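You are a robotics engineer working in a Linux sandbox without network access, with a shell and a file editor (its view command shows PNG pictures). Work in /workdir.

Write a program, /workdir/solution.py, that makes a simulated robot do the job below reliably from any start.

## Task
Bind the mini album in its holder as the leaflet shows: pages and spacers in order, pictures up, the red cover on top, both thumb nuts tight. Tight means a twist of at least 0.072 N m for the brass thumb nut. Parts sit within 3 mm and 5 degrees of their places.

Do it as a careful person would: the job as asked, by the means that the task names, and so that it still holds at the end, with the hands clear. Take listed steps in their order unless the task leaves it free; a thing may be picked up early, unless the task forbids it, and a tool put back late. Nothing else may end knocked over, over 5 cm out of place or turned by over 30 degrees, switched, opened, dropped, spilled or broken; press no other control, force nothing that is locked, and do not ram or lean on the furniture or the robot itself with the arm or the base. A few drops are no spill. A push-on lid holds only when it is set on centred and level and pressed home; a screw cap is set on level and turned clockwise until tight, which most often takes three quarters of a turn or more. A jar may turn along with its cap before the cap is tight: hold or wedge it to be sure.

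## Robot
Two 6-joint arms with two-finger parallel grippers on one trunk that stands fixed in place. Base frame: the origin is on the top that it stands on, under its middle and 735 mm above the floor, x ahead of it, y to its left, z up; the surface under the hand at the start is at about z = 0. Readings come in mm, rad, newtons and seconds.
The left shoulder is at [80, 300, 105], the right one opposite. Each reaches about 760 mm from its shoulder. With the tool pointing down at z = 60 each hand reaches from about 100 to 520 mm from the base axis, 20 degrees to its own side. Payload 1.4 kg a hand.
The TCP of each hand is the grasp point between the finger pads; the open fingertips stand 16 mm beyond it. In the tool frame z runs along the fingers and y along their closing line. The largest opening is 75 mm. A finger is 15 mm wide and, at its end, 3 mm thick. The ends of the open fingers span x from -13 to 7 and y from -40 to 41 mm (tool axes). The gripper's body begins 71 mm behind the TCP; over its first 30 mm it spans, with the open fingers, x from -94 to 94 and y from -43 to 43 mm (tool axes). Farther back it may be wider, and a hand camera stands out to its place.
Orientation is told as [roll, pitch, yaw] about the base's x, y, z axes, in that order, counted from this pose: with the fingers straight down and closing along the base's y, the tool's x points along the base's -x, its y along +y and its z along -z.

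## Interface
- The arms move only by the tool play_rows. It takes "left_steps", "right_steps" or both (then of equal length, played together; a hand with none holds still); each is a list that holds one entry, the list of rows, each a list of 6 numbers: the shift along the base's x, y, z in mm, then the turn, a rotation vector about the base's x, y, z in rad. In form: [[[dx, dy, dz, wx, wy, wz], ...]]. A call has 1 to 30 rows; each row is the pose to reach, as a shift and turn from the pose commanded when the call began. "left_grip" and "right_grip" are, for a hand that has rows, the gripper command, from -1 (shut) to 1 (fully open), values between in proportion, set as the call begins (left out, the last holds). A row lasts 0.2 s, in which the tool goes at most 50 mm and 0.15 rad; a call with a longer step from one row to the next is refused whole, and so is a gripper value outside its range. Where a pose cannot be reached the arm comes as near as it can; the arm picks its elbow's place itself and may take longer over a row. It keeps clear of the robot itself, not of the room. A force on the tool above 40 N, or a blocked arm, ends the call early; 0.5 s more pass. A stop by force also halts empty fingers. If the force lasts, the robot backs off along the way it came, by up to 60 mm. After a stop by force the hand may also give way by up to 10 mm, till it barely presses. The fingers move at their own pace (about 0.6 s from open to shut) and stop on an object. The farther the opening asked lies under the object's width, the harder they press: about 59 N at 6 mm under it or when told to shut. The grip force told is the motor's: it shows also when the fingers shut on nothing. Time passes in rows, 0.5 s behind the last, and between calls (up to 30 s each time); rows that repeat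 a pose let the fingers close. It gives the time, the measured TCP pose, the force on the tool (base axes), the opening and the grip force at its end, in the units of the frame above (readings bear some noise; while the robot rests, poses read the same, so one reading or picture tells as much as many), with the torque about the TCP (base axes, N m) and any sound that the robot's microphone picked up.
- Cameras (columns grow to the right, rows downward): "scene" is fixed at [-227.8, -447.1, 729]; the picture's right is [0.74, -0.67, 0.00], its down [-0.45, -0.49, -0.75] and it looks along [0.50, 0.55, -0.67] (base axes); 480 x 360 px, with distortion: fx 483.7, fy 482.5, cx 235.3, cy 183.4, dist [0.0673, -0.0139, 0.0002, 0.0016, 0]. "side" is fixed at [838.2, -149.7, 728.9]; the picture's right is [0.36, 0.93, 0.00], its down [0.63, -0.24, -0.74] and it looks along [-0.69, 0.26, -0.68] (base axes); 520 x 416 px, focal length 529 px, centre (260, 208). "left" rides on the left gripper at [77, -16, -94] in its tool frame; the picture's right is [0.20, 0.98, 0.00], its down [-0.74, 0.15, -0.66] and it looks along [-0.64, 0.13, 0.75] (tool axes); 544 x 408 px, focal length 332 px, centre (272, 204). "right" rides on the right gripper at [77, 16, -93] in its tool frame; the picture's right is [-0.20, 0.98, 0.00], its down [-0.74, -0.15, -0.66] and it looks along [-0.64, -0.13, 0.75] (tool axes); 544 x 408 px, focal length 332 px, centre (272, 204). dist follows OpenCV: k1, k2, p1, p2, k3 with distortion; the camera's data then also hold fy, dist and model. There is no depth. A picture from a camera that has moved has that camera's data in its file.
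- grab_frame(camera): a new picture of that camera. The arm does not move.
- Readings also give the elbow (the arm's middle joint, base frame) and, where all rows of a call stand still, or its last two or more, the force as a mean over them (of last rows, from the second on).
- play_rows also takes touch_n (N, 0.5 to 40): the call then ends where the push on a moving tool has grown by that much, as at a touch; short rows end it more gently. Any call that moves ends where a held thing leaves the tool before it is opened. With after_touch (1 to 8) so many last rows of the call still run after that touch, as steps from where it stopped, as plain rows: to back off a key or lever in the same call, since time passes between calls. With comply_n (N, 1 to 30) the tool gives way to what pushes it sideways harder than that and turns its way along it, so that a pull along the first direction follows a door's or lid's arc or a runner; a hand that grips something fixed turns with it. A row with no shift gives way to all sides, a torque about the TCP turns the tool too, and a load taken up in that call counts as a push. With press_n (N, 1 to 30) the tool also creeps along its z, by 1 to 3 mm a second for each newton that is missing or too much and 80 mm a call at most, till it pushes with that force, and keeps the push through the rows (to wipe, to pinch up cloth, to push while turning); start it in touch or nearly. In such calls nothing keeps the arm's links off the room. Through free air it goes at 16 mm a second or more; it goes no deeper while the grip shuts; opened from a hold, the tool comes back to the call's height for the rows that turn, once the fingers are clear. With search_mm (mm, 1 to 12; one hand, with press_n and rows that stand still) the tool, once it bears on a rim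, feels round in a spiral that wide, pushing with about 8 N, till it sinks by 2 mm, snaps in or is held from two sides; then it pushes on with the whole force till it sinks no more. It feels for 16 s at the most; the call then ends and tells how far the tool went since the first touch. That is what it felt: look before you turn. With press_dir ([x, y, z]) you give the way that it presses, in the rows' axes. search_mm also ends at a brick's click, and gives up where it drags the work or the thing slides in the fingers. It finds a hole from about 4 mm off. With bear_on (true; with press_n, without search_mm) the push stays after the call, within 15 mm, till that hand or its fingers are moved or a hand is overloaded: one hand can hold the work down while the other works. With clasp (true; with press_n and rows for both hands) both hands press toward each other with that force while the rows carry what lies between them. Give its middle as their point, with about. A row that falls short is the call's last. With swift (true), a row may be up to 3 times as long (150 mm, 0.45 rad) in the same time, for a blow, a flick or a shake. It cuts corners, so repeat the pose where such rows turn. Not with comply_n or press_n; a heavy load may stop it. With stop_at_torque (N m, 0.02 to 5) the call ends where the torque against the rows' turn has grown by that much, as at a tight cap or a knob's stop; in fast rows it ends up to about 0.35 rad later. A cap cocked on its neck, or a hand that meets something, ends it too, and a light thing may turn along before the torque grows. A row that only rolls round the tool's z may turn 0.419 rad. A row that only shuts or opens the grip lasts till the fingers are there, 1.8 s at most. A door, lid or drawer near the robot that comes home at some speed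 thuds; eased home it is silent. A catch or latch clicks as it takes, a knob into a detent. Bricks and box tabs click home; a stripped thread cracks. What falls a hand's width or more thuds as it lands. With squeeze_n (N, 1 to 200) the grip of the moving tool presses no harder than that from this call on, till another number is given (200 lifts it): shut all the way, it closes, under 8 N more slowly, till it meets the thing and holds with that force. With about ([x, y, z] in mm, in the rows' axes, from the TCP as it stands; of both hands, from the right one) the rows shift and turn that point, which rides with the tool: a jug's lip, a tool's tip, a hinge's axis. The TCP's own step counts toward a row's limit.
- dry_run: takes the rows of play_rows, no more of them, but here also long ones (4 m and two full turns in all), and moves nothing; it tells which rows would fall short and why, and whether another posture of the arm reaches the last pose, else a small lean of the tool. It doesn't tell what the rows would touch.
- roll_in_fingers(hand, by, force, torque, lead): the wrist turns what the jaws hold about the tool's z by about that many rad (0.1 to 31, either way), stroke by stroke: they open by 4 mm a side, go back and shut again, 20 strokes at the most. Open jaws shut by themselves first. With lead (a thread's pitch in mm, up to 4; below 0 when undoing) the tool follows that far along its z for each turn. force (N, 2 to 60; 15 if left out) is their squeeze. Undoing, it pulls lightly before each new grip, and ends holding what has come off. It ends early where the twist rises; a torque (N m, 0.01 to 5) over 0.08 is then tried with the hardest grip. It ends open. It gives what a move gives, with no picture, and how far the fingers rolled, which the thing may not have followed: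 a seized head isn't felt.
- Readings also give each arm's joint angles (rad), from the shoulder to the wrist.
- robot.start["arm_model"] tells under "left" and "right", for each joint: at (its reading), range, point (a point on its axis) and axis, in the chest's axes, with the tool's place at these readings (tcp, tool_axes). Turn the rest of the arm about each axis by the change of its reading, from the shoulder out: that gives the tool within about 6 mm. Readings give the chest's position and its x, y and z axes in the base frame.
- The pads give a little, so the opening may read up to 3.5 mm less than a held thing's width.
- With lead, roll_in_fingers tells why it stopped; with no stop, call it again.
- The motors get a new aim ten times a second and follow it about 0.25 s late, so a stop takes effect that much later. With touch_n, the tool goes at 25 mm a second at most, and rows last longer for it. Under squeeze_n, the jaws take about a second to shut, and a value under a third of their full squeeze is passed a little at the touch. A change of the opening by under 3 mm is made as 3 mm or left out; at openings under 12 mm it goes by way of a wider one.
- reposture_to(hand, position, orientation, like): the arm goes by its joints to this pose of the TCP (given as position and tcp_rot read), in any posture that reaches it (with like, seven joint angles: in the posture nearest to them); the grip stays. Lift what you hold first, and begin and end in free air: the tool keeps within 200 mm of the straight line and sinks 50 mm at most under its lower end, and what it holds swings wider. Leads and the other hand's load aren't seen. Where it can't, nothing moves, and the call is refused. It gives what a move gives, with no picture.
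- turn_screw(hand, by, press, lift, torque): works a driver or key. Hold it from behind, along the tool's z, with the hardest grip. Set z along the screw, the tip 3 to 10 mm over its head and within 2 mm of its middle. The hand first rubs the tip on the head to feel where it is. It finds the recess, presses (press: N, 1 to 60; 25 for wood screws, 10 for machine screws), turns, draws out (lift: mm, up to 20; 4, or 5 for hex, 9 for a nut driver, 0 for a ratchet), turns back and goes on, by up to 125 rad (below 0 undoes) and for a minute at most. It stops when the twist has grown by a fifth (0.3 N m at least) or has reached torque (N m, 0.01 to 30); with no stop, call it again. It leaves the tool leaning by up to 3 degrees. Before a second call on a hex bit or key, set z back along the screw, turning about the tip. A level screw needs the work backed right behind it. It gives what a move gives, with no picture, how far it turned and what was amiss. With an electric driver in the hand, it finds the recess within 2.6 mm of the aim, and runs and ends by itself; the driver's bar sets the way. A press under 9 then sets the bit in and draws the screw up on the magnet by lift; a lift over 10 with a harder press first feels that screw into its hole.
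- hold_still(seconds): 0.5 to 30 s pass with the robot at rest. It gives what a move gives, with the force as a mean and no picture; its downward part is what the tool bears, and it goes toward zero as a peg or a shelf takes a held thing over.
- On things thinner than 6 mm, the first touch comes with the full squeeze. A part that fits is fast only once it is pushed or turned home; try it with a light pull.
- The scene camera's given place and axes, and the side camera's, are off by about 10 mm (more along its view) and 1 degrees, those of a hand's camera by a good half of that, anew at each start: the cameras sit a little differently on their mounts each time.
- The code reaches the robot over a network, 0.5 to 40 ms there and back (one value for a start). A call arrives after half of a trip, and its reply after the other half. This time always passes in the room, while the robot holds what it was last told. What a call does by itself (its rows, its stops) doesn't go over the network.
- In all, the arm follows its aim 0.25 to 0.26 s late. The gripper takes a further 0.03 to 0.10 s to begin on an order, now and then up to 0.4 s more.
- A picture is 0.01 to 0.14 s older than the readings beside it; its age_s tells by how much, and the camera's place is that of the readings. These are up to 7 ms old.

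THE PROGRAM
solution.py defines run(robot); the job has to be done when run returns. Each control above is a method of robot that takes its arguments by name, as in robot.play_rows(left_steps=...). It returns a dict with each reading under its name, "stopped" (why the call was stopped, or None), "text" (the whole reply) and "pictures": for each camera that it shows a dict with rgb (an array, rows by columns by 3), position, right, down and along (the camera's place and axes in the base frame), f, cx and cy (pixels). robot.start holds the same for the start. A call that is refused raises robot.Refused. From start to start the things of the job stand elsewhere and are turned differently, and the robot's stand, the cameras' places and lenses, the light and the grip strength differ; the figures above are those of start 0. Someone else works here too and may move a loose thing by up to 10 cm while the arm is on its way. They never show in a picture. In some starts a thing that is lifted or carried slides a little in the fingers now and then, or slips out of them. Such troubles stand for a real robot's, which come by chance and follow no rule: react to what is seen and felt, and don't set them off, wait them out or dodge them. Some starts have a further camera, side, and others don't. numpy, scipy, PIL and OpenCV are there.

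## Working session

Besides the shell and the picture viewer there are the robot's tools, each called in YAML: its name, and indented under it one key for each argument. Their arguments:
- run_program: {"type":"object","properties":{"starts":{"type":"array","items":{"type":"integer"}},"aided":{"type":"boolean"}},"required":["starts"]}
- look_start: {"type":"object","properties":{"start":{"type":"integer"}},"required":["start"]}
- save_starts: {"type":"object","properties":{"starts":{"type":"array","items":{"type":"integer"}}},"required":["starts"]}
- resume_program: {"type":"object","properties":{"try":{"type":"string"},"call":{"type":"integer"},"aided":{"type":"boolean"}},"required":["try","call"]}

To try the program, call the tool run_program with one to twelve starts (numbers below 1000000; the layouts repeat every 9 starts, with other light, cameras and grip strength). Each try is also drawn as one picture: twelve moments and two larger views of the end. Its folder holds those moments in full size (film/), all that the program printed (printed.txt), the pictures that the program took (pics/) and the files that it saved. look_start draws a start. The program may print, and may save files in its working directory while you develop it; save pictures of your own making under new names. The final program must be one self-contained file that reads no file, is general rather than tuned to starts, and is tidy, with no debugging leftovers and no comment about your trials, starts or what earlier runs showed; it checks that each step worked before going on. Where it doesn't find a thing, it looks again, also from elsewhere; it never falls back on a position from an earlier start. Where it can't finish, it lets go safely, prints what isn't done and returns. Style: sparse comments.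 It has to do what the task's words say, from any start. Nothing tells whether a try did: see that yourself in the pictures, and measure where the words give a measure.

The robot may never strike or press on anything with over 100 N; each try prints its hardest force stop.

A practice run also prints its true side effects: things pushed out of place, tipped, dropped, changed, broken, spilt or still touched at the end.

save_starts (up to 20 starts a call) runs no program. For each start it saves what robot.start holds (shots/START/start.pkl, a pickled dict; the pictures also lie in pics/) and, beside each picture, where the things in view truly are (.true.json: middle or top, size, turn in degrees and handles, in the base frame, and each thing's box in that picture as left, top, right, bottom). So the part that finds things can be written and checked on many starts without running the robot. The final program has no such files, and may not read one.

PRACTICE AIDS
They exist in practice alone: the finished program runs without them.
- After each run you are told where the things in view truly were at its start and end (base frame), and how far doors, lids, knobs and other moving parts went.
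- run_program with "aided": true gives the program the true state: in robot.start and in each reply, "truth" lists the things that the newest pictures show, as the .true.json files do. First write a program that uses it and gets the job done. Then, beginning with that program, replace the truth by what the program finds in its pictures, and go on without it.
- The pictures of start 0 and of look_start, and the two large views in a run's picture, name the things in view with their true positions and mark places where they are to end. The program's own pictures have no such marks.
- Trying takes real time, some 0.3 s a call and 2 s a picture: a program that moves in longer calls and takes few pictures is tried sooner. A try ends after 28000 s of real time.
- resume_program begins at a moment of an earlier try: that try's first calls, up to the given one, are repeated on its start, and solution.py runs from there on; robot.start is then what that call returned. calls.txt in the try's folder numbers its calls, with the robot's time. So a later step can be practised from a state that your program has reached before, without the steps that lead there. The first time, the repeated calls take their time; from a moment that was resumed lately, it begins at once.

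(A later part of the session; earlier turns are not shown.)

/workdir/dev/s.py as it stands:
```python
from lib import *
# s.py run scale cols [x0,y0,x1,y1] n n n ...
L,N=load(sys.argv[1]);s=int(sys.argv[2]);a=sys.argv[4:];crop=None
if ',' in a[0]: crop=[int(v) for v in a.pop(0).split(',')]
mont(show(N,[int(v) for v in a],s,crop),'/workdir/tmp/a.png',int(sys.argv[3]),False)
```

View /workdir/tmp/a.png

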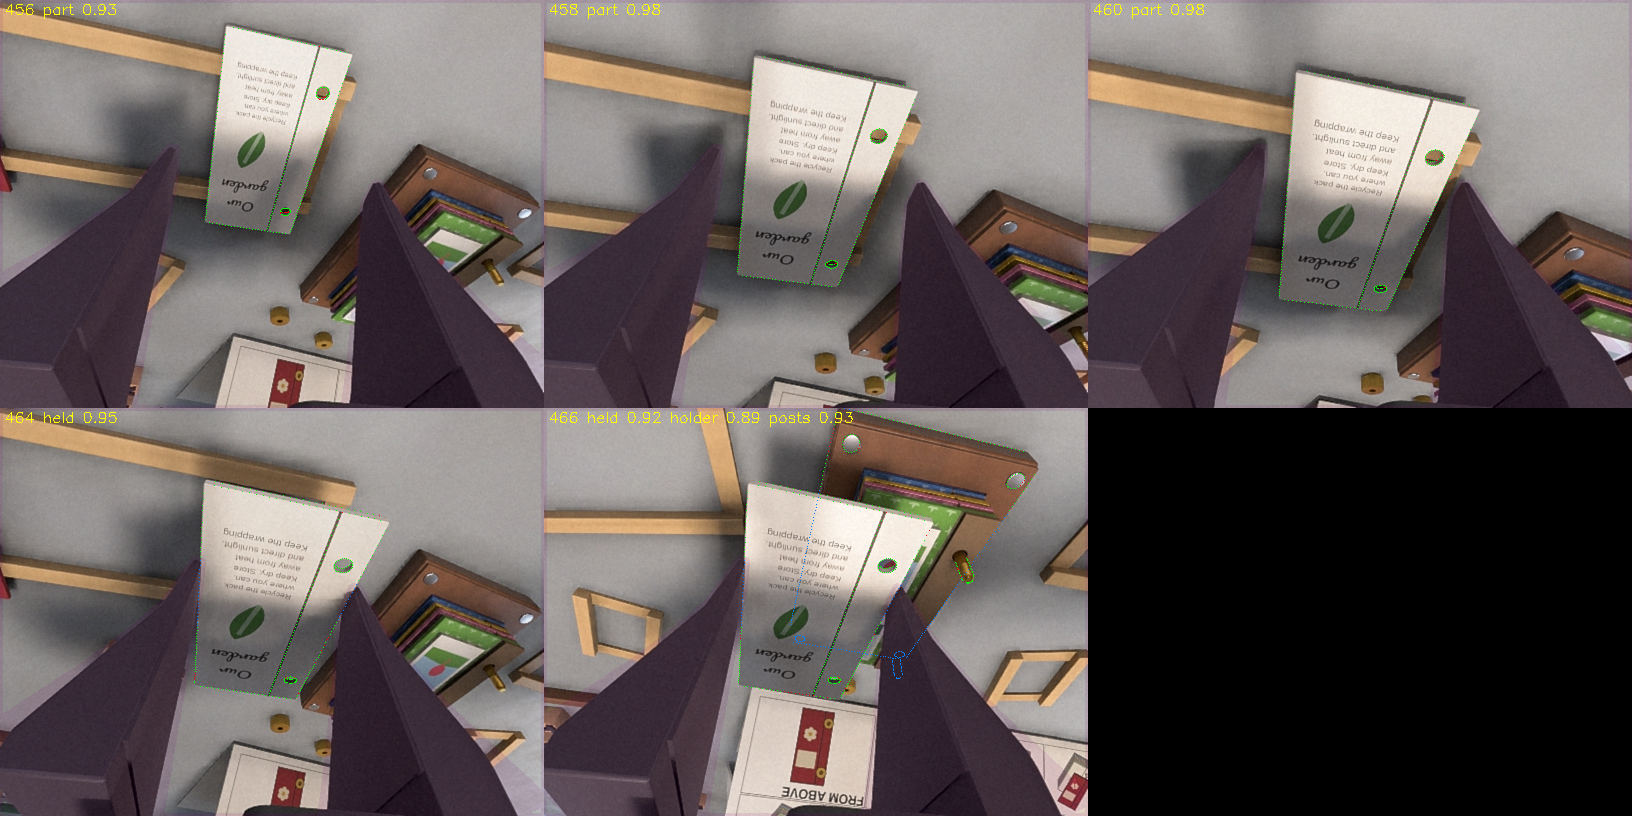

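```bash
cd /workdir/dev && python3 s.py 027_start105 3 2 0,20,544,300 440 466
```

```text
(no output)
```

View /workdir/tmp/a.png

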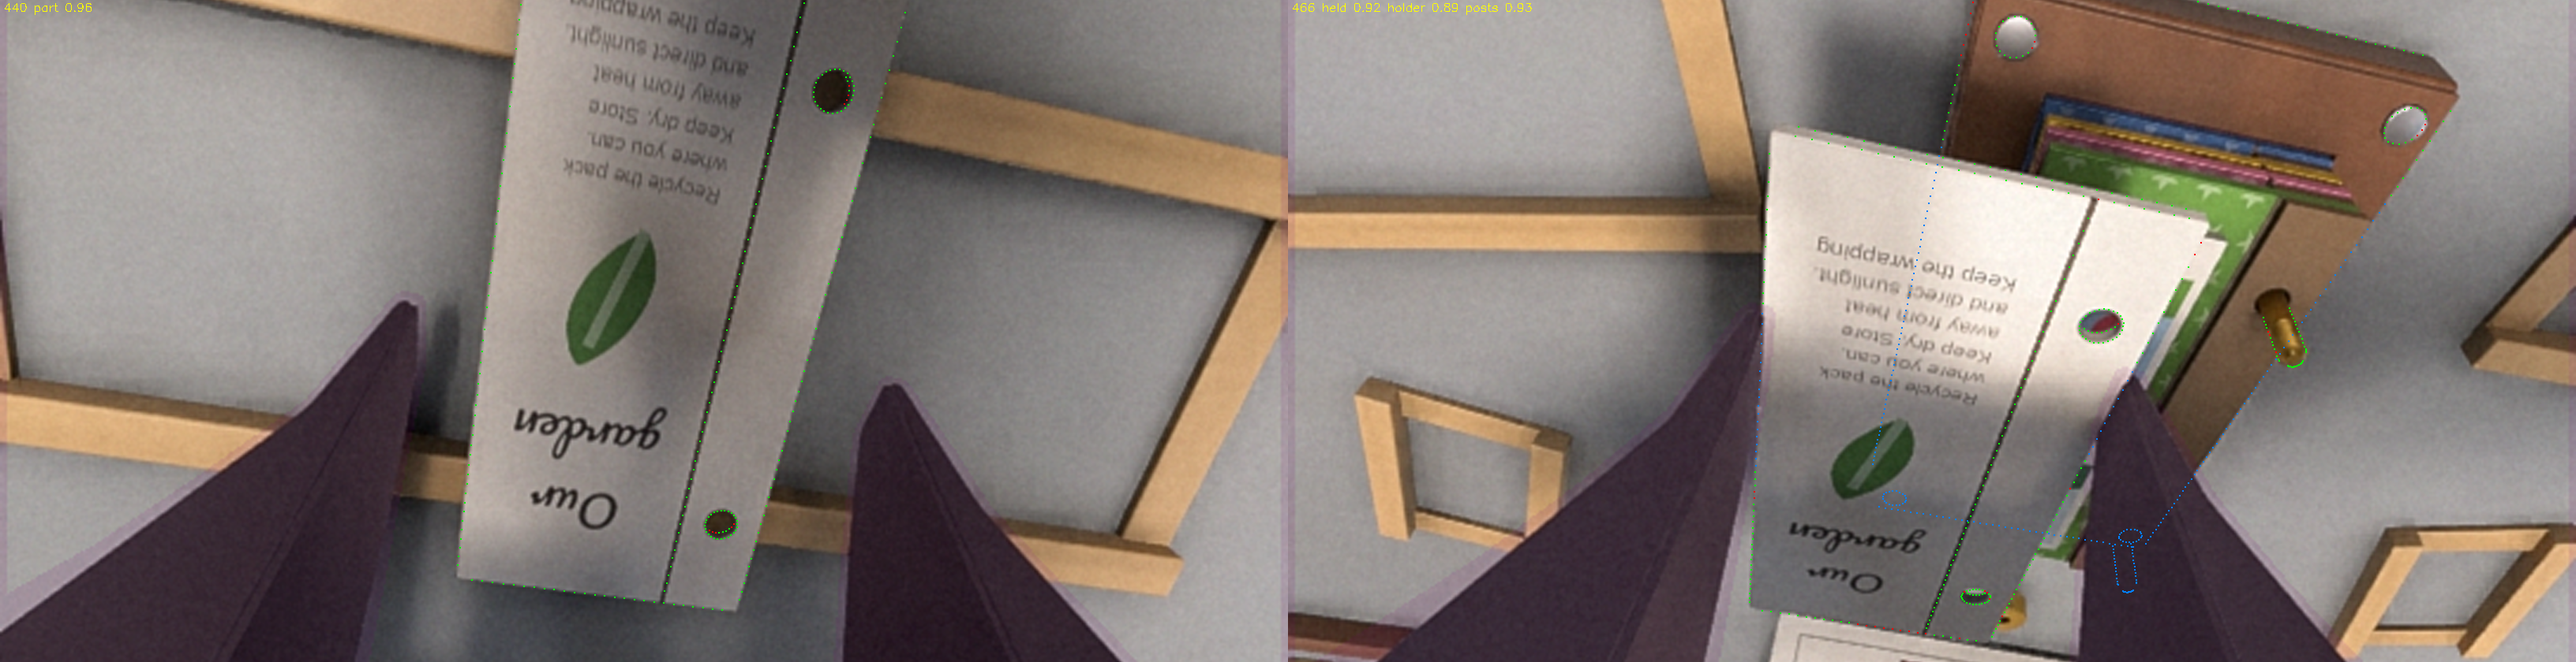

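```bash
cd /workdir; wc -l src/*.py; cat src/a_geometry.py src/b_models.py
```

```text
  124 src/a_geometry.py
  163 src/b_models.py
  158 src/c_vision.py
  276 src/d_arm.py
  681 src/e_job.py
 1402 total
"""Binds the post-bound mini album: pages and spacers onto the posts, then both thumb nuts.

Lengths are in mm, poses are 4x4 matrices. A part's frame lies in the middle of its top
face, with x along its length and y toward its hinge edge.
"""
import contextlib
import math

import cv2
import numpy as np
from scipy.spatial.transform import Rotation

DOWN = np.diag([-1.0, 1.0, -1.0])


def turn(w):
    return cv2.Rodrigues(np.asarray(w, float))[0]


def pose(p=(0, 0, 0), R=np.eye(3)):
    T = np.eye(4)
    T[:3, :3], T[:3, 3] = R, p
    return T


def flat(x, y, z, yaw=0.0):
    return pose((x, y, z), turn((0, 0, yaw)))


def tool(p, yaw=0.0, pitch=0.0, roll=0.0):
    return pose(p, Rotation.from_euler("xyz", [roll, pitch, yaw]).as_matrix() @ DOWN)


def inv(T):
    return pose(-T[:3, :3].T @ T[:3, 3], T[:3, :3].T)


def apply(T, points):
    return np.asarray(points, float) @ T[:3, :3].T + T[:3, 3]


def diff(A, B):
    """The shift and turn, in base axes, that take pose B to pose A."""
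    return np.r_[A[:3, 3] - B[:3, 3], Rotation.from_matrix(A[:3, :3] @ B[:3, :3].T).as_rotvec()]


def moved(T, d):
    return pose(T[:3, 3] + d[:3], turn(d[3:]) @ T[:3, :3])


def raised(T, dz):
    return pose((0, 0, dz)) @ T


def yaw_of(T):
    return math.atan2(-T[0, 1], T[1, 1])


def tilt_of(T):
    return math.acos(min(1.0, T[2, 2]))


def wrap(angle):
    return (angle + math.pi) % (2 * math.pi) - math.pi


def norm(v):
    return float(np.linalg.norm(v))


def spread(*sigmas):
    return np.diag(np.square(sigmas))


def lever(arm):
    """Carries a shift and turn over to a point this far from where they were given."""
    return np.block([[np.eye(3), np.cross(arm, np.eye(3))], [np.zeros((3, 3)), np.eye(3)]])


def both(R):
    return np.kron(np.eye(2), R)


class Chain:
    """Kinematics of one arm."""

    def __init__(self, start, side):
        model, chest = start["arm_model"][side], np.array(start["chest position"])
        self.used = [i for i, axis in enumerate(model["axis"]) if any(axis)]
        self.zero, self.range, self.point, self.axis = (
            np.array(model[key], float)[self.used] for key in ("at", "range", "point", "axis"))
        self.point += chest
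        self.axis /= np.linalg.norm(self.axis, axis=1)[:, None]
        self.tcp = pose(model["tcp"] + chest, Rotation.from_matrix(np.array(model["tool_axes"]).T).as_matrix())

    def forward(self, q):
        """The tool's pose, its Jacobian and the joints' places."""
        T, points, axes = np.eye(4), [], []
        for axis, point, angle in zip(self.axis, self.point, q - self.zero):
            points.append(apply(T, point))
            axes.append(T[:3, :3] @ axis)
            R = turn(axis * angle)
            T = T @ pose(point - R @ point, R)
        T, points, axes = T @ self.tcp, np.array(points), np.array(axes)
        return T, np.c_[np.cross(axes, T[:3, 3] - points), axes].T, points

    def seed(self, T):
        """Joint angles from which to seek a pose with the fingers down."""
        q, (x, y) = self.zero.copy(), T[:2, 3] - self.point[0, :2]
        q[0] = math.atan2(y, x) * self.axis[0, 2]
        q[5] = wrap(yaw_of(T) - math.atan2(y, x)) * np.sign(self.axis[5, 2])
        return q

    def inverse(self, T, q):
        """Joint angles near q for the pose T, and how far they stay from their ends (below 0: no way)."""
        scale = np.array([1, 1, 1, 200, 200, 200.0])
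        for _ in range(25):
            now, J, _ = self.forward(q)
            error, J = diff(T, now) * scale, J * scale[:, None]
            if norm(error) < 0.005:
                return q, float(np.minimum(q - self.range[:, 0], self.range[:, 1] - q).min())
            step = np.linalg.solve(J.T @ J + 4 * np.eye(6), J.T @ error)
            q = q + step * min(1.0, 0.3 / np.abs(step).max())
        return q, -1.0


# ---------------------------------------------------------------- shapes of the things
# An outline is an array of edge samples: point (3), direction (3), is-a-thin-line, curve number.

THICK, WALL, HALF_LENGTH, BEVEL = 3.0, 2.4, 60.0, 0.13
HOLE_X, HOLE_Y, HOLE_R = 40.0, 21.0, 3.22
HOLDER_Z, POST_HEIGHT, SHANK_HEIGHT, POST_R, TIP_R = 17.0, 40.0, 30.8, 2.4, 1.5
REST_Z = 9.0
NUT_R, NUT_HEIGHT, KNURL_HEIGHT, BORE_R, PITCH = 8.7, 11.0, 8.2, 2.73, 0.8
TIP_Z = 16.0
FINGER_FRONT = np.array([[6, 2.88, 14.5], [5.84, 4.09, 8], [5.7, 5.67, 0], [5.62, 7.55, -10], [5.59, 10.02, -16],
                         [5.49, 13.53, -24], [5.2, 18.9, -36], [7, 29, -56]])
FINGER_BACK = np.array([[6, 0, 16], [-5.45, 0, 16], [-9.03, 0, 12], [-14.55, 0, 6], [-19.41, 0, 0], [-31.1, 0, -16]])


def line(a, b, thin=0, step=2.0):
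    a, b = np.array(a, float), np.array(b, float)
    n = max(2, int(norm(b - a) / step))
    points = a + (np.arange(n)[:, None] + 0.5) / n * (b - a)
    return np.c_[points, np.tile((b - a) / norm(b - a), (n, 1)), np.full(n, thin)]


def ring(x, y, z, r, n=20):
    t = np.arange(n) * 2 * math.pi / n
    return np.c_[x + r * np.cos(t), y + r * np.sin(t), np.full(n, z), -np.sin(t), np.cos(t), np.zeros((n, 2))]


def outline(curves):
    return np.vstack([np.c_[curve, np.full(len(curve), i)] for i, curve in enumerate(curves)])


def box(a, b, z0, z1, x=0.0, y=0.0):
    return np.array([[x + i * a, y + j * b, z] for i in (-1, 1) for j in (-1, 1) for z in (z0, z1)])


def sides(a, b, eye):
    """Each side of a rectangle, with how far the eye stands outside it."""
    return [((a, -b), (a, b), eye[0] - a), ((a, b), (-a, b), eye[1] - b),
            ((-a, b), (-a, -b), -eye[0] - a), ((-a, -b), (a, -b), -eye[1] - b)]


def cylinder_sides(x, y, r, z0, z1, eye, step=2.0):
    toward = (eye[:2] - (x, y)) / max(norm(eye[:2] - (x, y)), 1.01 * r)
    c = r / max(norm(eye[:2] - (x, y)), 1.01 * r)
    feet = [(x, y) + r * (c * toward + s * math.sqrt(1 - c * c) * toward[::-1] * (1, -1)) for s in (-1, 1)]
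    return [line((*foot, z0), (*foot, z1), step=step) for foot in feet]


def bore(x, y, r, depth, eye):
    """A hole's upper rim, and as much of its lower rim as shows."""
    lower = ring(x, y, -depth, r, 28)
    crossing = lower[:, :2] + (eye[:2] - lower[:, :2]) * depth / (eye[2] + depth)
    return np.vstack([ring(x, y, 0, r, 28), lower[np.linalg.norm(crossing - (x, y), axis=1) < r - 0.5]])


class Sheet:
    """A page, the cover or a spacer. It is on the posts once its underside is lower than threaded."""
    in_grip, aim_limits = spread(0.8, 0.3, 0.6, 0.012, 0.012, 0.012), (0.38, 1.2, 0.04, 0.005)
    sliding = spread(4, 0, 2, 0, 0.1, 0)

    def __init__(self, name, colour, half_width=29.0):
        self.name, self.colour, self.half = name, colour, half_width
        self.is_page, self.ground = half_width > 10, REST_Z
        self.width, self.height, self.threaded = 2 * half_width, THICK, SHANK_HEIGHT - 1.0
        self.hole_y = HOLE_Y if self.is_page else 0.0
        self.holes = np.array([[-HOLE_X, self.hole_y, 0], [HOLE_X, self.hole_y, 0]])
        self.hull = box(HALF_LENGTH, half_width, -THICK, 0)
        self.patch = np.array([[x, self.hole_y + y, 0] for y in (-4, 0, 4) for x in (-54, -49, *range(-30, 31, 5), 49, 54)])
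        self.yaws = np.radians(np.arange(0, 360 if self.is_page else 180, 3))

    def edges(self, eye):
        curves = []
        for p, q, outside in sides(HALF_LENGTH - BEVEL, self.half - BEVEL, eye):
            face = WALL * max(outside, 0) / eye[2]
            levels = (0,) if face == 0 else (-WALL,) if face < 1.0 else (0, -WALL)
            curves.append(np.vstack([line((*p, z), (*q, z), step=2.0 if norm(np.subtract(p, q)) > 20 else 1.0)[1:-1]
                                     for z in levels]))
        curves += [bore(*hole[:2], HOLE_R, WALL, eye) for hole in self.holes]
        if self.is_page:
            curves.append(line((-58, 13, 0), (58, 13, 0), thin=1))
        return outline(curves)


class Holder:
    """The holder with the back cover and its posts; its frame lies on the back cover."""
    name, colour = "holder", "red"
    patch = np.array([[x, y, 0] for y in (15, 17) for x in range(-56, -42, 2)]
                     + [[x, y, 0] for y in (15, 17) for x in range(-10, 30, 3)], float)
    yaws = np.radians(np.arange(0, 360, 3))
    profile = ((-0.96, -0.75), (0, -3.95), (-0.16, -15.8))

    def __init__(self):
        self.stack = 0.0

    def edges(self, eye):
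        curves = []
        for i, (_, _, outside) in enumerate(sides(77, 45.93, eye)):
            out, z = max(self.profile, key=lambda corner: (corner[0] - outside) / (eye[2] - corner[1]))
            p, q, _ = sides(77 + out, 45.93 + out, eye)[i]
            curves.append(line((*p, z), (*q, z))[1:-1])
        curves += [ring(x, y, 0.3, 3.56) for x in (-69.06, 69.06) for y in (-37.95, 37.95)]
        if self.stack == 0:
            corners = [(-56.05, -26.05, 0), (56.05, -26.05, 0), (56.05, 12.2, 0), (-56.05, 12.2, 0)]
            curves += [line(corners[i - 1], corners[i]) for i in range(4)]
        return outline(curves)


class Posts:
    """Both posts from a height up, in the back cover's frame."""

    def __init__(self, bare_from):
        self.bare_from = min(bare_from, POST_HEIGHT - 3)

    def edges(self, eye):
        curves = []
        for x in (-HOLE_X, HOLE_X):
            curves += cylinder_sides(x, HOLE_Y, POST_R, self.bare_from, POST_HEIGHT - 2, eye, 1.0)
            shoulder, tip = ring(x, HOLE_Y, POST_HEIGHT - 2, POST_R, 36), ring(x, HOLE_Y, POST_HEIGHT, TIP_R, 36)
            lean = (tip[:, :2] - (x, HOLE_Y)) / TIP_R @ ((x, HOLE_Y) - eye[:2]) * 2 / (eye[2] - POST_HEIGHT)
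            curves.append(np.where(lean[:, None] > POST_R - TIP_R, tip, shoulder)[lean > 0])
        return outline(curves)


class Nut:
    name, colour = "thumb nut", "brass"
    is_page, ground, width, height, threaded = False, 0.0, 18.0, NUT_HEIGHT, POST_HEIGHT - 3.5
    in_grip, aim_limits = spread(6, 0.3, 8, 0.012, 0.012, 0.012), (0.4, 1.2, 0.04, 0.15)
    sliding = spread(0, 0, 0, 0, 0.1, 0)
    hole_y, holes = 0.0, np.zeros((1, 3))
    hull = np.vstack([ring(0, 0, z, 9.2, 12)[:, :3] for z in (0, -NUT_HEIGHT)])
    patch = ring(0, 0, 0, 5.8, 12)[:, :3]
    yaws = np.zeros(1)

    def edges(self, eye):
        foot = ring(0, 0, -KNURL_HEIGHT, NUT_R, 40)
        foot = foot[foot[:, :2] @ eye[:2] > NUT_R ** 2 + 0.2 * NUT_R * norm(eye[:2])]
        return outline([ring(0, 0, 0, NUT_R, 40), ring(0, 0, 0, BORE_R), foot,
                        *cylinder_sides(0, 0, NUT_R, 1 - KNURL_HEIGHT, -1, eye, 1.0)])


class Fingers:
    """The open fingers in the tool's frame."""

    def __init__(self, gap):
        self.gap = gap

    def placed(self, points, side):
        return points * (1, side, 1) + (0, side * self.gap / 2, 0)

    def edges(self, eye=None):
        curves = []
        for side in (-1, 1):
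            for path in (FINGER_FRONT[:6], FINGER_BACK):
                path = self.placed(path, side)
                curves.append(np.vstack([line(a, b, step=1.0) for a, b in zip(path, path[1:])]))
        return outline(curves)

    def hulls(self):
        slices = [np.array([[x, y, z], [x, 0, z], [back, 0, z], [back, 0.8 * y, z]]) for x, y, z, back in (
            (6, 2.6, 16, -5.5), (5.7, 5.7, 0, -19.5), (5.6, 7.6, -10, -27), (5.5, 13.6, -24, -38),
            (5.5, 19.5, -36, -50), (8, 31, -58, -75))]
        return [self.placed(np.vstack(pair), side) for side in (-1, 1) for pair in zip(slices, slices[1:])]
```

```bash
cd /workdir; cat src/c_vision.py
```

```text
# ---------------------------------------------------------------- vision

# Each colour: hue and its tolerance in degrees, least and greatest saturation.
COLOURS = {"blue": (213, 16, 0.35, 1.0), "yellow": (49, 12, 0.42, 1.0), "pink": (328, 24, 0.14, 0.56),
           "green": (102, 24, 0.33, 1.0), "red": (354, 13, 0.52, 1.0), "white": (0, 999, 0.0, 0.2),
           "brown": (29, 12, 0.28, 0.78), "brass": (41, 12, 0.5, 1.0)}


def sample(image, uv):
    uv = np.clip(uv, -1e4, 1e4).astype(np.float32)
    grid = uv if uv.ndim == 3 else uv[None]
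    values = cv2.remap(image, grid[..., 0], grid[..., 1], cv2.INTER_LINEAR)
    return values if uv.ndim == 3 else values[0]


def likeness(rgb, colour):
    hue, spread, low, high = COLOURS[colour]
    hsv = cv2.cvtColor(np.atleast_3d(rgb).reshape(-1, 1, 3).astype(np.float32), cv2.COLOR_RGB2HSV)[:, 0]
    off = np.abs((hsv[:, 0] - hue + 180) % 360 - 180)
    margin = np.minimum((spread - off) / 6, np.minimum(hsv[:, 1] - low + (low == 0), high - hsv[:, 1] + (high == 1)) / 0.08)
    return np.clip(0.5 + margin, 0, 1).reshape(rgb.shape[:-1]).astype(np.float32)


class Fit:
    """A thing's pose T as found in one picture, with how well it is known and how well the edges agree."""

    def __init__(self, T, information, good, seen, curve):
        self.T, self.information, self.curve = T, information, curve
        self.good, self.seen = good, seen
        self.visible = float(seen.mean())
        self.support = float(good.sum() / max(seen.sum(), 1))

    def support_of(self, *curves):
        chosen = np.isin(self.curve, curves)
        return float(self.good[chosen].sum() / max(self.seen[chosen].sum(), 0.3 * chosen.sum(), 1))


class Shot:
    """A picture, the pose T of the camera that took it, and the pixels that are known to be blocked."""

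    def __init__(self, picture, T):
        self.image = picture["rgb"].astype(np.float32)
        self.f, self.centre = picture["f"], np.array([picture["cx"], picture["cy"]]) - 0.5
        self.T = T
        self.free = np.zeros(self.image.shape[:2], np.uint8)
        self.free[3:-3, 3:-3] = 1
        pixels = self.image[:240:4, ::4].reshape(-1, 3) + 1
        grey = pixels[(pixels.min(1) > 0.72 * pixels.max(1)) & (pixels.min(1) > 70) & (pixels.max(1) < 250)]
        self.balance = np.median(grey.mean(1, keepdims=True) / grey, axis=0) if len(grey) > 200 else np.ones(3)

    def project(self, T, points):
        X = apply(inv(self.T) @ T, points)
        return X[..., :2] / np.maximum(X[..., 2:], 1.0) * self.f + self.centre

    def ray_to(self, uv, z):
        ray = np.c_[(np.atleast_2d(uv) - self.centre) / self.f, np.ones(len(np.atleast_2d(uv)))] @ self.T[:3, :3].T
        return self.T[:3, 3] + ray * ((z - self.T[2, 3]) / np.minimum(ray[:, 2:], -1e-3))

    def without(self, T, hulls, margin=2):
        """The same picture with what lies behind these convex bodies left out."""
        shot = object.__new__(Shot)
        shot.__dict__.update(self.__dict__, free=self.free.copy())
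        for hull in hulls:
            corners = cv2.convexHull(np.clip(self.project(T, hull), -3000, 3000).round().astype(np.int32))
            cv2.fillConvexPoly(shot.free, corners, 0)
            cv2.polylines(shot.free, [corners], True, 0, 2 * margin + 1)
        return shot

    def sees(self, T, points):
        return sample(self.free.astype(np.float32), self.project(T, points)) > 0.99

    def colour_match(self, thing, T):
        seen = self.sees(T, thing.patch)
        rgb = sample(self.image, self.project(T, thing.patch))[seen] * self.balance
        return float(likeness(rgb, thing.colour).mean()) if seen.sum() > 3 else 0.0

    def trace(self, T, edges, reach):
        """For each edge sample: its normal in the picture, how far off the picture's edge lies, its contrast."""
        uv = self.project(T, edges[:, :3])
        along = self.project(T, edges[:, :3] + 0.1 * edges[:, 3:6]) - uv
        along /= np.linalg.norm(along, axis=1)[:, None] + 1e-9
        normal = along[:, ::-1] * (1, -1)
        offsets = np.arange(-reach - 2, reach + 2.01, 0.5)
        across = uv[:, None] + offsets[None, :, None] * normal[:, None]
        profile = sum(sample(self.image, across + k * along[:, None]) for k in (-1, 0, 1)) / 3
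        grey = profile.mean(2)
        step = np.linalg.norm(profile[:, 5:-1] + profile[:, 4:-2] - profile[:, 2:-4] - profile[:, 1:-5], axis=2) / 3
        before, after = profile[:, :-6], profile[:, 6:]
        ridge = np.linalg.norm((before + after) / 2 - profile[:, 3:-3], axis=2) - np.linalg.norm(before - after, axis=2) / 4
        response, offsets = np.where(edges[:, 6:7] > 0, np.maximum(ridge, 0) / 1.5, step), offsets[3:-3]
        left, middle, right = response[:, :-2], response[:, 1:-1], response[:, 2:]
        merit = np.sqrt(middle) * np.exp(-(offsets[1:-1] / reach) ** 2) * ((middle >= left) & (middle > right))
        rows, best = np.arange(len(uv)), merit.argmax(1)
        left, middle, right = left[rows, best], middle[rows, best], right[rows, best]
        offset = offsets[best + 1] + 0.25 * np.clip((right - left) / np.maximum(2 * middle - left - right, 1e-6), -1, 1)
        contrast = middle / (grey[rows, best + 4] + 30) * (merit[rows, best] > 0)
        seen = sample(self.free.astype(np.float32), uv) > 0.99
        return uv, normal, offset, contrast * seen, seen

    def fit(self, thing, T, doubt, reaches=(6, 4, 3, 2, 1.5, 1.5), expected=None):
        """Pulls the thing's outline onto the picture's edges. doubt: the covariance (own axes) round expected."""
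        prior, expected = np.linalg.inv(doubt), T if expected is None else expected
        for reach in reaches:
            edges = thing.edges(apply(inv(T), self.T[:3, 3]))
            uv, normal, offset, contrast, seen = self.trace(T, edges, reach)
            J = np.stack([((self.project(T @ moved(np.eye(4), d * 1e-4), edges[:, :3]) - uv) * normal).sum(1) * 1e4
                          for d in np.eye(6)], axis=1)
            away, step = diff(inv(T) @ expected, np.eye(4)), np.zeros(6)
            for scale in np.array([1.0, 0.6, 0.4, 0.3, 0.3]) * reach:
                weight = np.clip(contrast / 0.1 - 0.25, 0, 1) / (1 + ((offset - J @ step) / scale) ** 2) ** 2 / reach ** 2
                information = J.T @ (J * weight[:, None])
                step = np.linalg.solve(information + prior, J.T @ (weight * offset) + prior @ away)
            T = T @ moved(np.eye(4), step)
        good = seen & (contrast > 0.04) & (np.abs(offset - J @ step) < 0.9)
        return Fit(T, information, good, seen, edges[:, 7])

    def best_fit(self, thing, starts, doubt, expected, reaches=(4, 3, 2, 1.5, 1.5)):
        """The best of the fits from these poses; neighbouring edges may lead a single one astray."""
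        fit = max((self.fit(thing, T, doubt, reaches, expected) for T in starts), key=lambda f: f.good.sum())
        ahead = np.r_[(fit.T[:3, 3] - self.T[:3, 3])[:2], 0]
        others = [self.fit(thing, pose(way * ahead / norm(ahead)) @ fit.T, doubt, (2, 1.5, 1.5), expected) for way in (-1.4, 1.4)]
        return max([fit] + others, key=lambda f: f.good.sum())

    def search(self, thing, plane, half, yaws, count, cell=1.5):
        """The likeliest poses of a thing that lies in the xy plane of a frame, up to half from its origin."""
        edges = thing.edges(np.array([0, 0, 1e4]))
        edges = edges[edges[:, 2] > -2]
        size = int(np.linalg.norm(edges[:, :2], axis=1).max() / cell) + 4
        n = int(half / cell) + size
        fine = (np.arange(4 * n + 2) - 2 * n - 0.5) * cell / 2
        uv = self.project(plane, np.stack([*np.meshgrid(fine, fine), np.zeros((len(fine),) * 2)], axis=2))
        free = cv2.erode(sample(self.free, uv), np.ones((3, 3), np.uint8))
        view = sample(self.image, uv)
        log = cv2.GaussianBlur(np.log(view + 30), (0, 0), 0.8)
        gx, gy = cv2.Sobel(log, cv2.CV_32F, 1, 0), cv2.Sobel(log, cv2.CV_32F, 0, 1)
        power = np.sqrt((gx * gx + gy * gy).sum(2))
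        gain = free / (power * power + 0.25)
        layers = np.dstack([(gx * gx - gy * gy).sum(2) * gain, 2 * (gx * gy).sum(2) * gain,
                            likeness(view * self.balance, thing.colour) * free]).astype(np.float32)
        layers = cv2.GaussianBlur(cv2.resize(layers, (2 * n + 1,) * 2, interpolation=cv2.INTER_AREA), (0, 0), 0.8)
        scores = []
        for yaw in yaws:
            R, template = turn((0, 0, yaw)), np.zeros((2 * size + 1, 2 * size + 1, 3), np.float32)
            cells = np.round(edges[:, :3] @ R.T / cell).astype(int) + size
            angle = 2 * (np.arctan2(edges[:, 4], edges[:, 3]) + yaw)
            np.add.at(template, (cells[:, 1], cells[:, 0]), -np.c_[np.cos(angle), np.sin(angle), 0 * angle] / len(edges))
            cells = np.round(thing.patch @ R.T / cell).astype(int) + size
            np.add.at(template, (cells[:, 1], cells[:, 0], 2), (0.1 if thing.colour == "white" else 0.4) / len(cells))
            scores.append(cv2.matchTemplate(layers, template, cv2.TM_CCORR))
        scores, found = np.array(scores), []
        for _ in range(count):
            k, row, col = np.unravel_index(scores.argmax(), scores.shape)
            found.append(plane @ flat((col - n + size) * cell, (row - n + size) * cell, 0, yaws[k]))
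            alike = np.abs(wrap(np.asarray(yaws) - yaws[k])) < 0.2
            scores[alike, max(row - 2, 0):row + 3, max(col - 2, 0):col + 3] = -1
        return found
```

```bash
cd /workdir; cat src/d_arm.py
```

```text
# ---------------------------------------------------------------- arms

class Trouble(Exception):
    """A step did not work."""


class Calibration:
    """Kalman filter for how far each hand truly is from its readings, and for the holder's place."""
    LOCAL = np.array([0.5] * 3 + [0.004] * 3)
    ARM = np.r_[[0.04] * 6, [0.02] * 3, [6] * 3, [0.02] * 3, [2] * 3, [0.015] * 3, LOCAL]

    def __init__(self):
        self.P = spread(*self.ARM, *self.ARM, 40, 40, 0.2)
        self.x = np.zeros(len(self.P))
        self.first_seen = self.untouched = None

    @property
    def holder(self):
        return self.first_seen @ flat(*self.x[-3:-1], 0, self.x[-1])

    def basis(self, index, T, J):
        """The effect on the hand of joint zeros, sag, the arm's footing, the hand's seat and a local rest."""
        B, n = np.zeros((6, len(self.x))), len(self.ARM)
        B[:, index * n:(index + 1) * n] = np.c_[J, J[:, 1:4] * J[2, 1:4] / 300, lever(T[:3, 3] - (250, 80, 0)),
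                                                both(T[:3, :3]), np.eye(6)]
        return B

    def forget(self, index, travel):
        local = np.arange(-6, 0) + (index + 1) * len(self.ARM)
        keep = math.exp(-travel / 0.6) * (1 - 0.1 * min(1.0, travel / 0.004))
        self.x[local] *= keep
        self.P[local] *= keep
        self.P[:, local] *= keep
        self.P[local, local] += (1 - keep ** 2) * self.LOCAL ** 2
        if travel > 0.1:
            self.untouched = None

    def loosen(self, index):
        """Allows for a hand that is pushed off its readings. Views from one place share their errors, so only the last counts."""
        local = np.arange(-6, 0) + (index + 1) * len(self.ARM)
        shift, self.untouched = self.x[local[:3]], self.untouched or (self.x, self.P)
        self.x, self.P = (state.copy() for state in self.untouched)
        self.P[local] = self.P[:, local] = 0
        self.P[local, local] = np.square([1.8] * 3 + [0.005] * 3)
        self.x[local] = np.r_[shift, 0, 0, 0]

    def learn(self, H, doubt, offset, information):
        gain = self.P @ H.T @ np.linalg.inv(doubt)
        self.x += gain @ offset
        self.P -= gain @ (doubt - np.linalg.inv(np.linalg.inv(doubt) + information)) @ gain.T


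def camera_pose(picture):
    axes = np.c_[picture["right"], picture["down"], picture["along"]]
    return pose(picture["position"], Rotation.from_matrix(axes).as_matrix())


class Arm:
    """One arm with its camera. told is the pose that is read, aim the one commanded, hand the true one."""
    DEAD_BAND = np.array([0.007, 0.018, 0.014, 0.009, 0.010, 0.010])
    ALL, WRIST, SHOULDER, UP = [0, 1, 2, 3, 4, 5], [3, 4, 5], [1], np.eye(6)[2]

    def __init__(self, robot, side, calibration):
        self.robot, self.side, self.calibration = robot, side, calibration
        self.index, self.sign = (0, 1) if side == "left" else (1, -1)
        self.chain, self.told = Chain(robot.start, side), None
        self.read(robot.start)
        self.aim, self.aim_known, self.band = self.told, True, np.array([-self.DEAD_BAND, self.DEAD_BAND])
        self.mount = inv(self.told) @ camera_pose(robot.start["pictures"][side])

    def read(self, reply):
        self.q = np.array(reply[self.side + "_joint angles"])[self.chain.used]
        by_joints, self.J, _ = self.chain.forward(self.q)
        self.gap, self.force = reply[self.side + "_finger_gap"], np.array(reply[self.side + "_ft_force"])
        self.twist = reply[self.side + "_wrist_torque"][2]
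        roll, pitch, yaw = reply[self.side + "_tcp_rot"]
        told = tool(reply[self.side + "_position"], yaw, pitch, roll)
        told = moved(told, diff(by_joints, told) / 2)
        if self.told is not None:
            self.calibration.forget(self.index, norm(diff(told, self.told) * ([1 / 300] * 3 + [1] * 3)))
        self.told = told

    @property
    def hand(self):
        return moved(self.told, self.calibration.basis(self.index, self.told, self.J) @ self.calibration.x)

    @property
    def lag(self):
        return np.linalg.solve(self.J, diff(self.aim, self.told))

    def solve(self, goal):
        """The reading at which the hand is at a true pose, its joint angles and the room that they have left."""
        told, q = goal, self.chain.seed(goal)
        for _ in range(3):
            q, room = self.chain.inverse(told, q)
            if room <= -1:
                break
            told = moved(goal, -self.calibration.basis(self.index, told, self.chain.forward(q)[1]) @ self.calibration.x)
        return told, q, room

    def is_free(self, *goals):
        """Whether the arm reaches these poses in turn and stays clear of the robot, also with the lean that it truly has."""
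        told = [self.solve(goal)[0] for goal in goals]
        leaning = [pose(T[:3, 3], goal[:3, :3]) for T, goal in zip(told, goals)]
        for path, fault in ((told, "fall short"), (leaning, "robot's body")):
            rows = [diff(T, self.aim).tolist() for T in path]
            if fault in self.robot.dry_run(**{self.side + "_steps": [rows]})["text"]:
                return False
        return True

    def play(self, path, grip=None, **options):
        """Runs through the commanded poses."""
        if grip is not None:
            options[self.side + "_grip"] = float(np.clip(grip / 37.5 - 1, -1, 1))
        for first in range(0, len(path), 30):
            part = path[first:first + 30]
            options[self.side + "_steps"] = [[diff(T, self.aim).tolist() for T in part]]
            self.reply = self.robot.play_rows(**options)
            self.read(self.reply)
            if self.reply["stopped"] or "out of reach" in self.reply["text"]:
                print("   short:", self.side, self.reply["stopped"], [l for l in self.reply["text"].splitlines() if "reach" in l])  # DEV
                self.aim, self.aim_known = self.told, False
                raise Trouble(f"the {self.side} arm stopped short")
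            self.aim = part[-1]

    def renew_aim(self):
        """A stop leaves the commanded pose unknown; in free air, this sets it anew."""
        goal = raised(self.told, 5)
        angles = Rotation.from_matrix(goal[:3, :3] @ DOWN).as_euler("xyz")
        self.read(self.robot.reposture_to(hand=self.side, position=goal[:3, 3].tolist(), orientation=angles.tolist(),
                                          like=list(self.reply[self.side + "_joint angles"])))
        self.aim, self.aim_known = goal, True

    def within_range(self, q):
        return np.clip(q, self.chain.range[:, 0] + 0.015, self.chain.range[:, 1] - 0.015)

    def follow(self, joints, unhindered=True, **options):
        """Runs through these joint angles, leading each joint by its dead band."""
        q, lag, path = self.chain.inverse(self.told, self.q)[0], self.lag, []
        for target in joints:
            lag = np.clip(lag + 5 * (target - q), *self.band)
            path.append(self.chain.forward(self.within_range(target + lag))[0])
            q, drive = target, target - q
        self.play(self.spaced(path), **options)
        if unhindered and norm(self.force) < 6:
            for end, way in enumerate((-1, 1)):
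                sliding = (way * drive > 0.002) & (lag == self.band[end])
                seen = way * np.clip(way * self.lag, 0.5 * self.DEAD_BAND, 1.8 * self.DEAD_BAND)
                self.band[end] += 0.25 * sliding * (seen - self.band[end])

    def spaced(self, aims, step=45.0):
        path = [self.aim]
        for aim in aims:
            start, d = path[-1], diff(aim, path[-1])
            n = max(1, math.ceil(norm(d[:3]) / step), math.ceil(norm(d[3:]) / 0.14))
            path += [moved(start, d * (i + 1) / n) for i in range(n)]
        return path[1:] + path[-1:]

    def go(self, goal, step=12.0, **options):
        """Moves the hand in a straight line to a true pose."""
        d, q, joints = diff(self.solve(goal)[0], self.told), self.q, []
        n = max(2, math.ceil(max(norm(d[:3]), 200 * norm(d[3:])) / step))
        for i in range(n):
            q = self.chain.inverse(moved(self.told, d * (i + 1) / n), q)[0]
            joints.append(q)
        self.follow(joints, **options)

    def travel(self, goal, **options):
        """Swings the hand through the air to a true pose, no lower than its way's ends."""
        (told, end, _), joints = self.solve(goal), []
        n = 3 + math.ceil(max(norm(told[:3, 3] - self.told[:3, 3]) / 24, np.abs(end - self.q).max() / 0.09))
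        for i in range(1, n + 1):
            part = (i / n + 0.5 - 0.5 * math.cos(math.pi * i / n)) / 2
            q = self.q + part * (end - self.q)
            T = self.chain.forward(q)[0]
            sag = self.told[2, 3] + part * (told[2, 3] - self.told[2, 3]) - T[2, 3]
            joints.append(self.chain.inverse(raised(T, sag), q)[0] if sag > 0 else q)
        self.follow(joints, **options)

    def error(self, goal, point):
        return np.r_[apply(goal, point) - apply(self.hand, point), diff(goal, self.hand)[3:]]

    def jacobian(self, point):
        return lever(self.hand[:3, :3] @ point) @ self.J

    def joint_steps(self, error, point, joints, weights):
        dq = np.zeros(6)
        dq[joints] = np.linalg.lstsq(self.jacobian(point)[:, joints] * np.c_[weights], error * weights, rcond=None)[0]
        return dq

    def lead_for(self, dq):
        """How far the command has to lead the joints to turn them by dq; the others rest within their dead bands."""
        way, lag = np.sign(dq) * (np.abs(dq) > 0.001), self.lag
        band = np.abs(np.where(way > 0, self.band[1], self.band[0]))
        pushed = way * np.clip(way * lag, 0.8 * band, band + 0.004) + dq
        return np.where(way != 0, pushed, 0.3 * lag + 0.7 * self.band.mean(0))

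    def lead_by(self, leads, step):
        leads = self.within_range(self.q + np.clip(leads, -0.07, 0.07)) - self.q
        self.play(self.spaced([moved(self.told, self.J @ lead) for lead in leads], step))

    def nudge(self, error, point, joints, weights):
        """Works off an error at a point of the hand with these joints alone; friction holds the others."""
        self.lead_by([self.lead_for(self.joint_steps(error, point, joints, weights))], 4.0)

    def lift(self, dz, point):
        self.nudge(dz * self.UP, point, self.SHOULDER, self.UP)

    def rub(self, error, point):
        """Presses down with the shoulder while the wrist rocks a point to and fro round its goal, along the hand's x."""
        lead, before, leads = self.lead_for(self.joint_steps(error, point, self.SHOULDER, self.UP)), 0, []
        for way in (1, -1, 0):
            dq = self.joint_steps(error + np.r_[1.7 * way * self.hand[:3, 0], 0, 0, 0], point, self.WRIST, [1, 1, 0, 0, 0, 40])
            leads.append(np.r_[lead[:3], (dq + np.where(dq > before, self.band[1], self.band[0]))[3:]])
            before = dq
        self.lead_by(leads, 1.6)

    def excess(self, goal, point, limits):
        """The errors sideways, in height, in tilt and in yaw, as shares of their limits."""
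        error = self.error(goal, point)
        return np.array([norm(error[:2]), abs(error[2]), norm(error[3:5]), abs(error[5])]) / limits

    def settle(self, goal, point, limits, tries=5):
        for _ in range(tries):
            error, excess = self.error(goal, point), self.excess(goal, point, limits)
            if excess.max() < 1:
                return
            if excess[2] > 1 or norm(error[:3]) > 6:
                self.nudge(error, point, self.ALL, [1, 1, 1, 150, 150, 150])
            elif excess[1] > 0.8:
                self.nudge(error, point, self.WRIST + self.SHOULDER, [1, 1, 1, 0, 0, 0.2 / limits[3]])
            else:
                self.nudge(error, point, self.WRIST, [1, 1, 0, 0, 0, 0.2 / limits[3]])

    def grip(self, opening, squeeze=None):
        options = {} if squeeze is None else {"squeeze_n": squeeze}
        self.play([self.aim] * (2 if opening else 5), grip=opening, **options)

    def look(self):
        self.picture = self.robot.grab_frame(camera=self.side)["pictures"][self.side]
        return Shot(self.picture, self.hand @ self.mount).without(self.hand, Fingers(self.gap).hulls())

    def find_mount(self, pictures):
        """Finds where the camera really sits from the open fingers, which stay sharp in the mean of many pictures."""
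        shot = Shot(dict(pictures[0], rgb=np.mean([p["rgb"] for p in pictures], axis=0)), self.mount)
        fingers = Fingers(self.gap)
        edges = fingers.edges()
        log = cv2.GaussianBlur(np.log(shot.image.mean(2) + 10), (0, 0), 2)
        slope = np.dstack([cv2.Sobel(log, cv2.CV_32F, 1, 0), cv2.Sobel(log, cv2.CV_32F, 0, 1)])
        outward = shot.trace(np.eye(4), edges, 2)[1] * np.where(np.isin(edges[:, 7], (0, 3)), -1, 1)[:, None]
        shifts = np.stack(np.meshgrid(*[np.arange(-16, 16.1, 2)] * 3), axis=-1).reshape(-1, 3)
        score = np.tanh((sample(slope, shot.project(np.eye(4), edges[:, :3] + shifts[:, None])) * outward).sum(2)).mean(1)
        fit = shot.fit(fingers, pose(shifts[score.argmax()]), spread(20, 20, 20, 0.012, 0.012, 0.012), expected=np.eye(4))
        print("   mount", self.side, round(fit.support, 2))  # DEV
        if fit.support < 0.4:
            raise Trouble(f"the {self.side} camera does not show the fingers")
        self.mount = inv(fit.T) @ self.mount

    def doubt(self, T, own):
        """How the filter's state shows in a thing's apparent pose, and that pose's covariance."""
        basis = self.calibration.basis(self.index, self.told, self.J)
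        H = -both(T[:3, :3].T) @ lever(T[:3, 3] - self.hand[:3, 3]) @ basis
        if own is None:
            H[[0, 1, 5], [-3, -2, -1]] = 1
            own = spread(0.05, 0.05, 0.05, 0.001, 0.001, 0.001)
        return H, H @ self.calibration.P @ H.T + own

    def learn(self, shot, fit, expected, own):
        """Takes a fit into the calibration; gives the thing's pose as it stands after that."""
        H, doubt = self.doubt(expected, own)
        seen = inv(shot.T) @ fit.T
        self.calibration.learn(H, doubt, diff(inv(expected) @ fit.T, np.eye(4)), fit.information)
        shot.T = self.hand @ self.mount
        return shot.T @ seen
```

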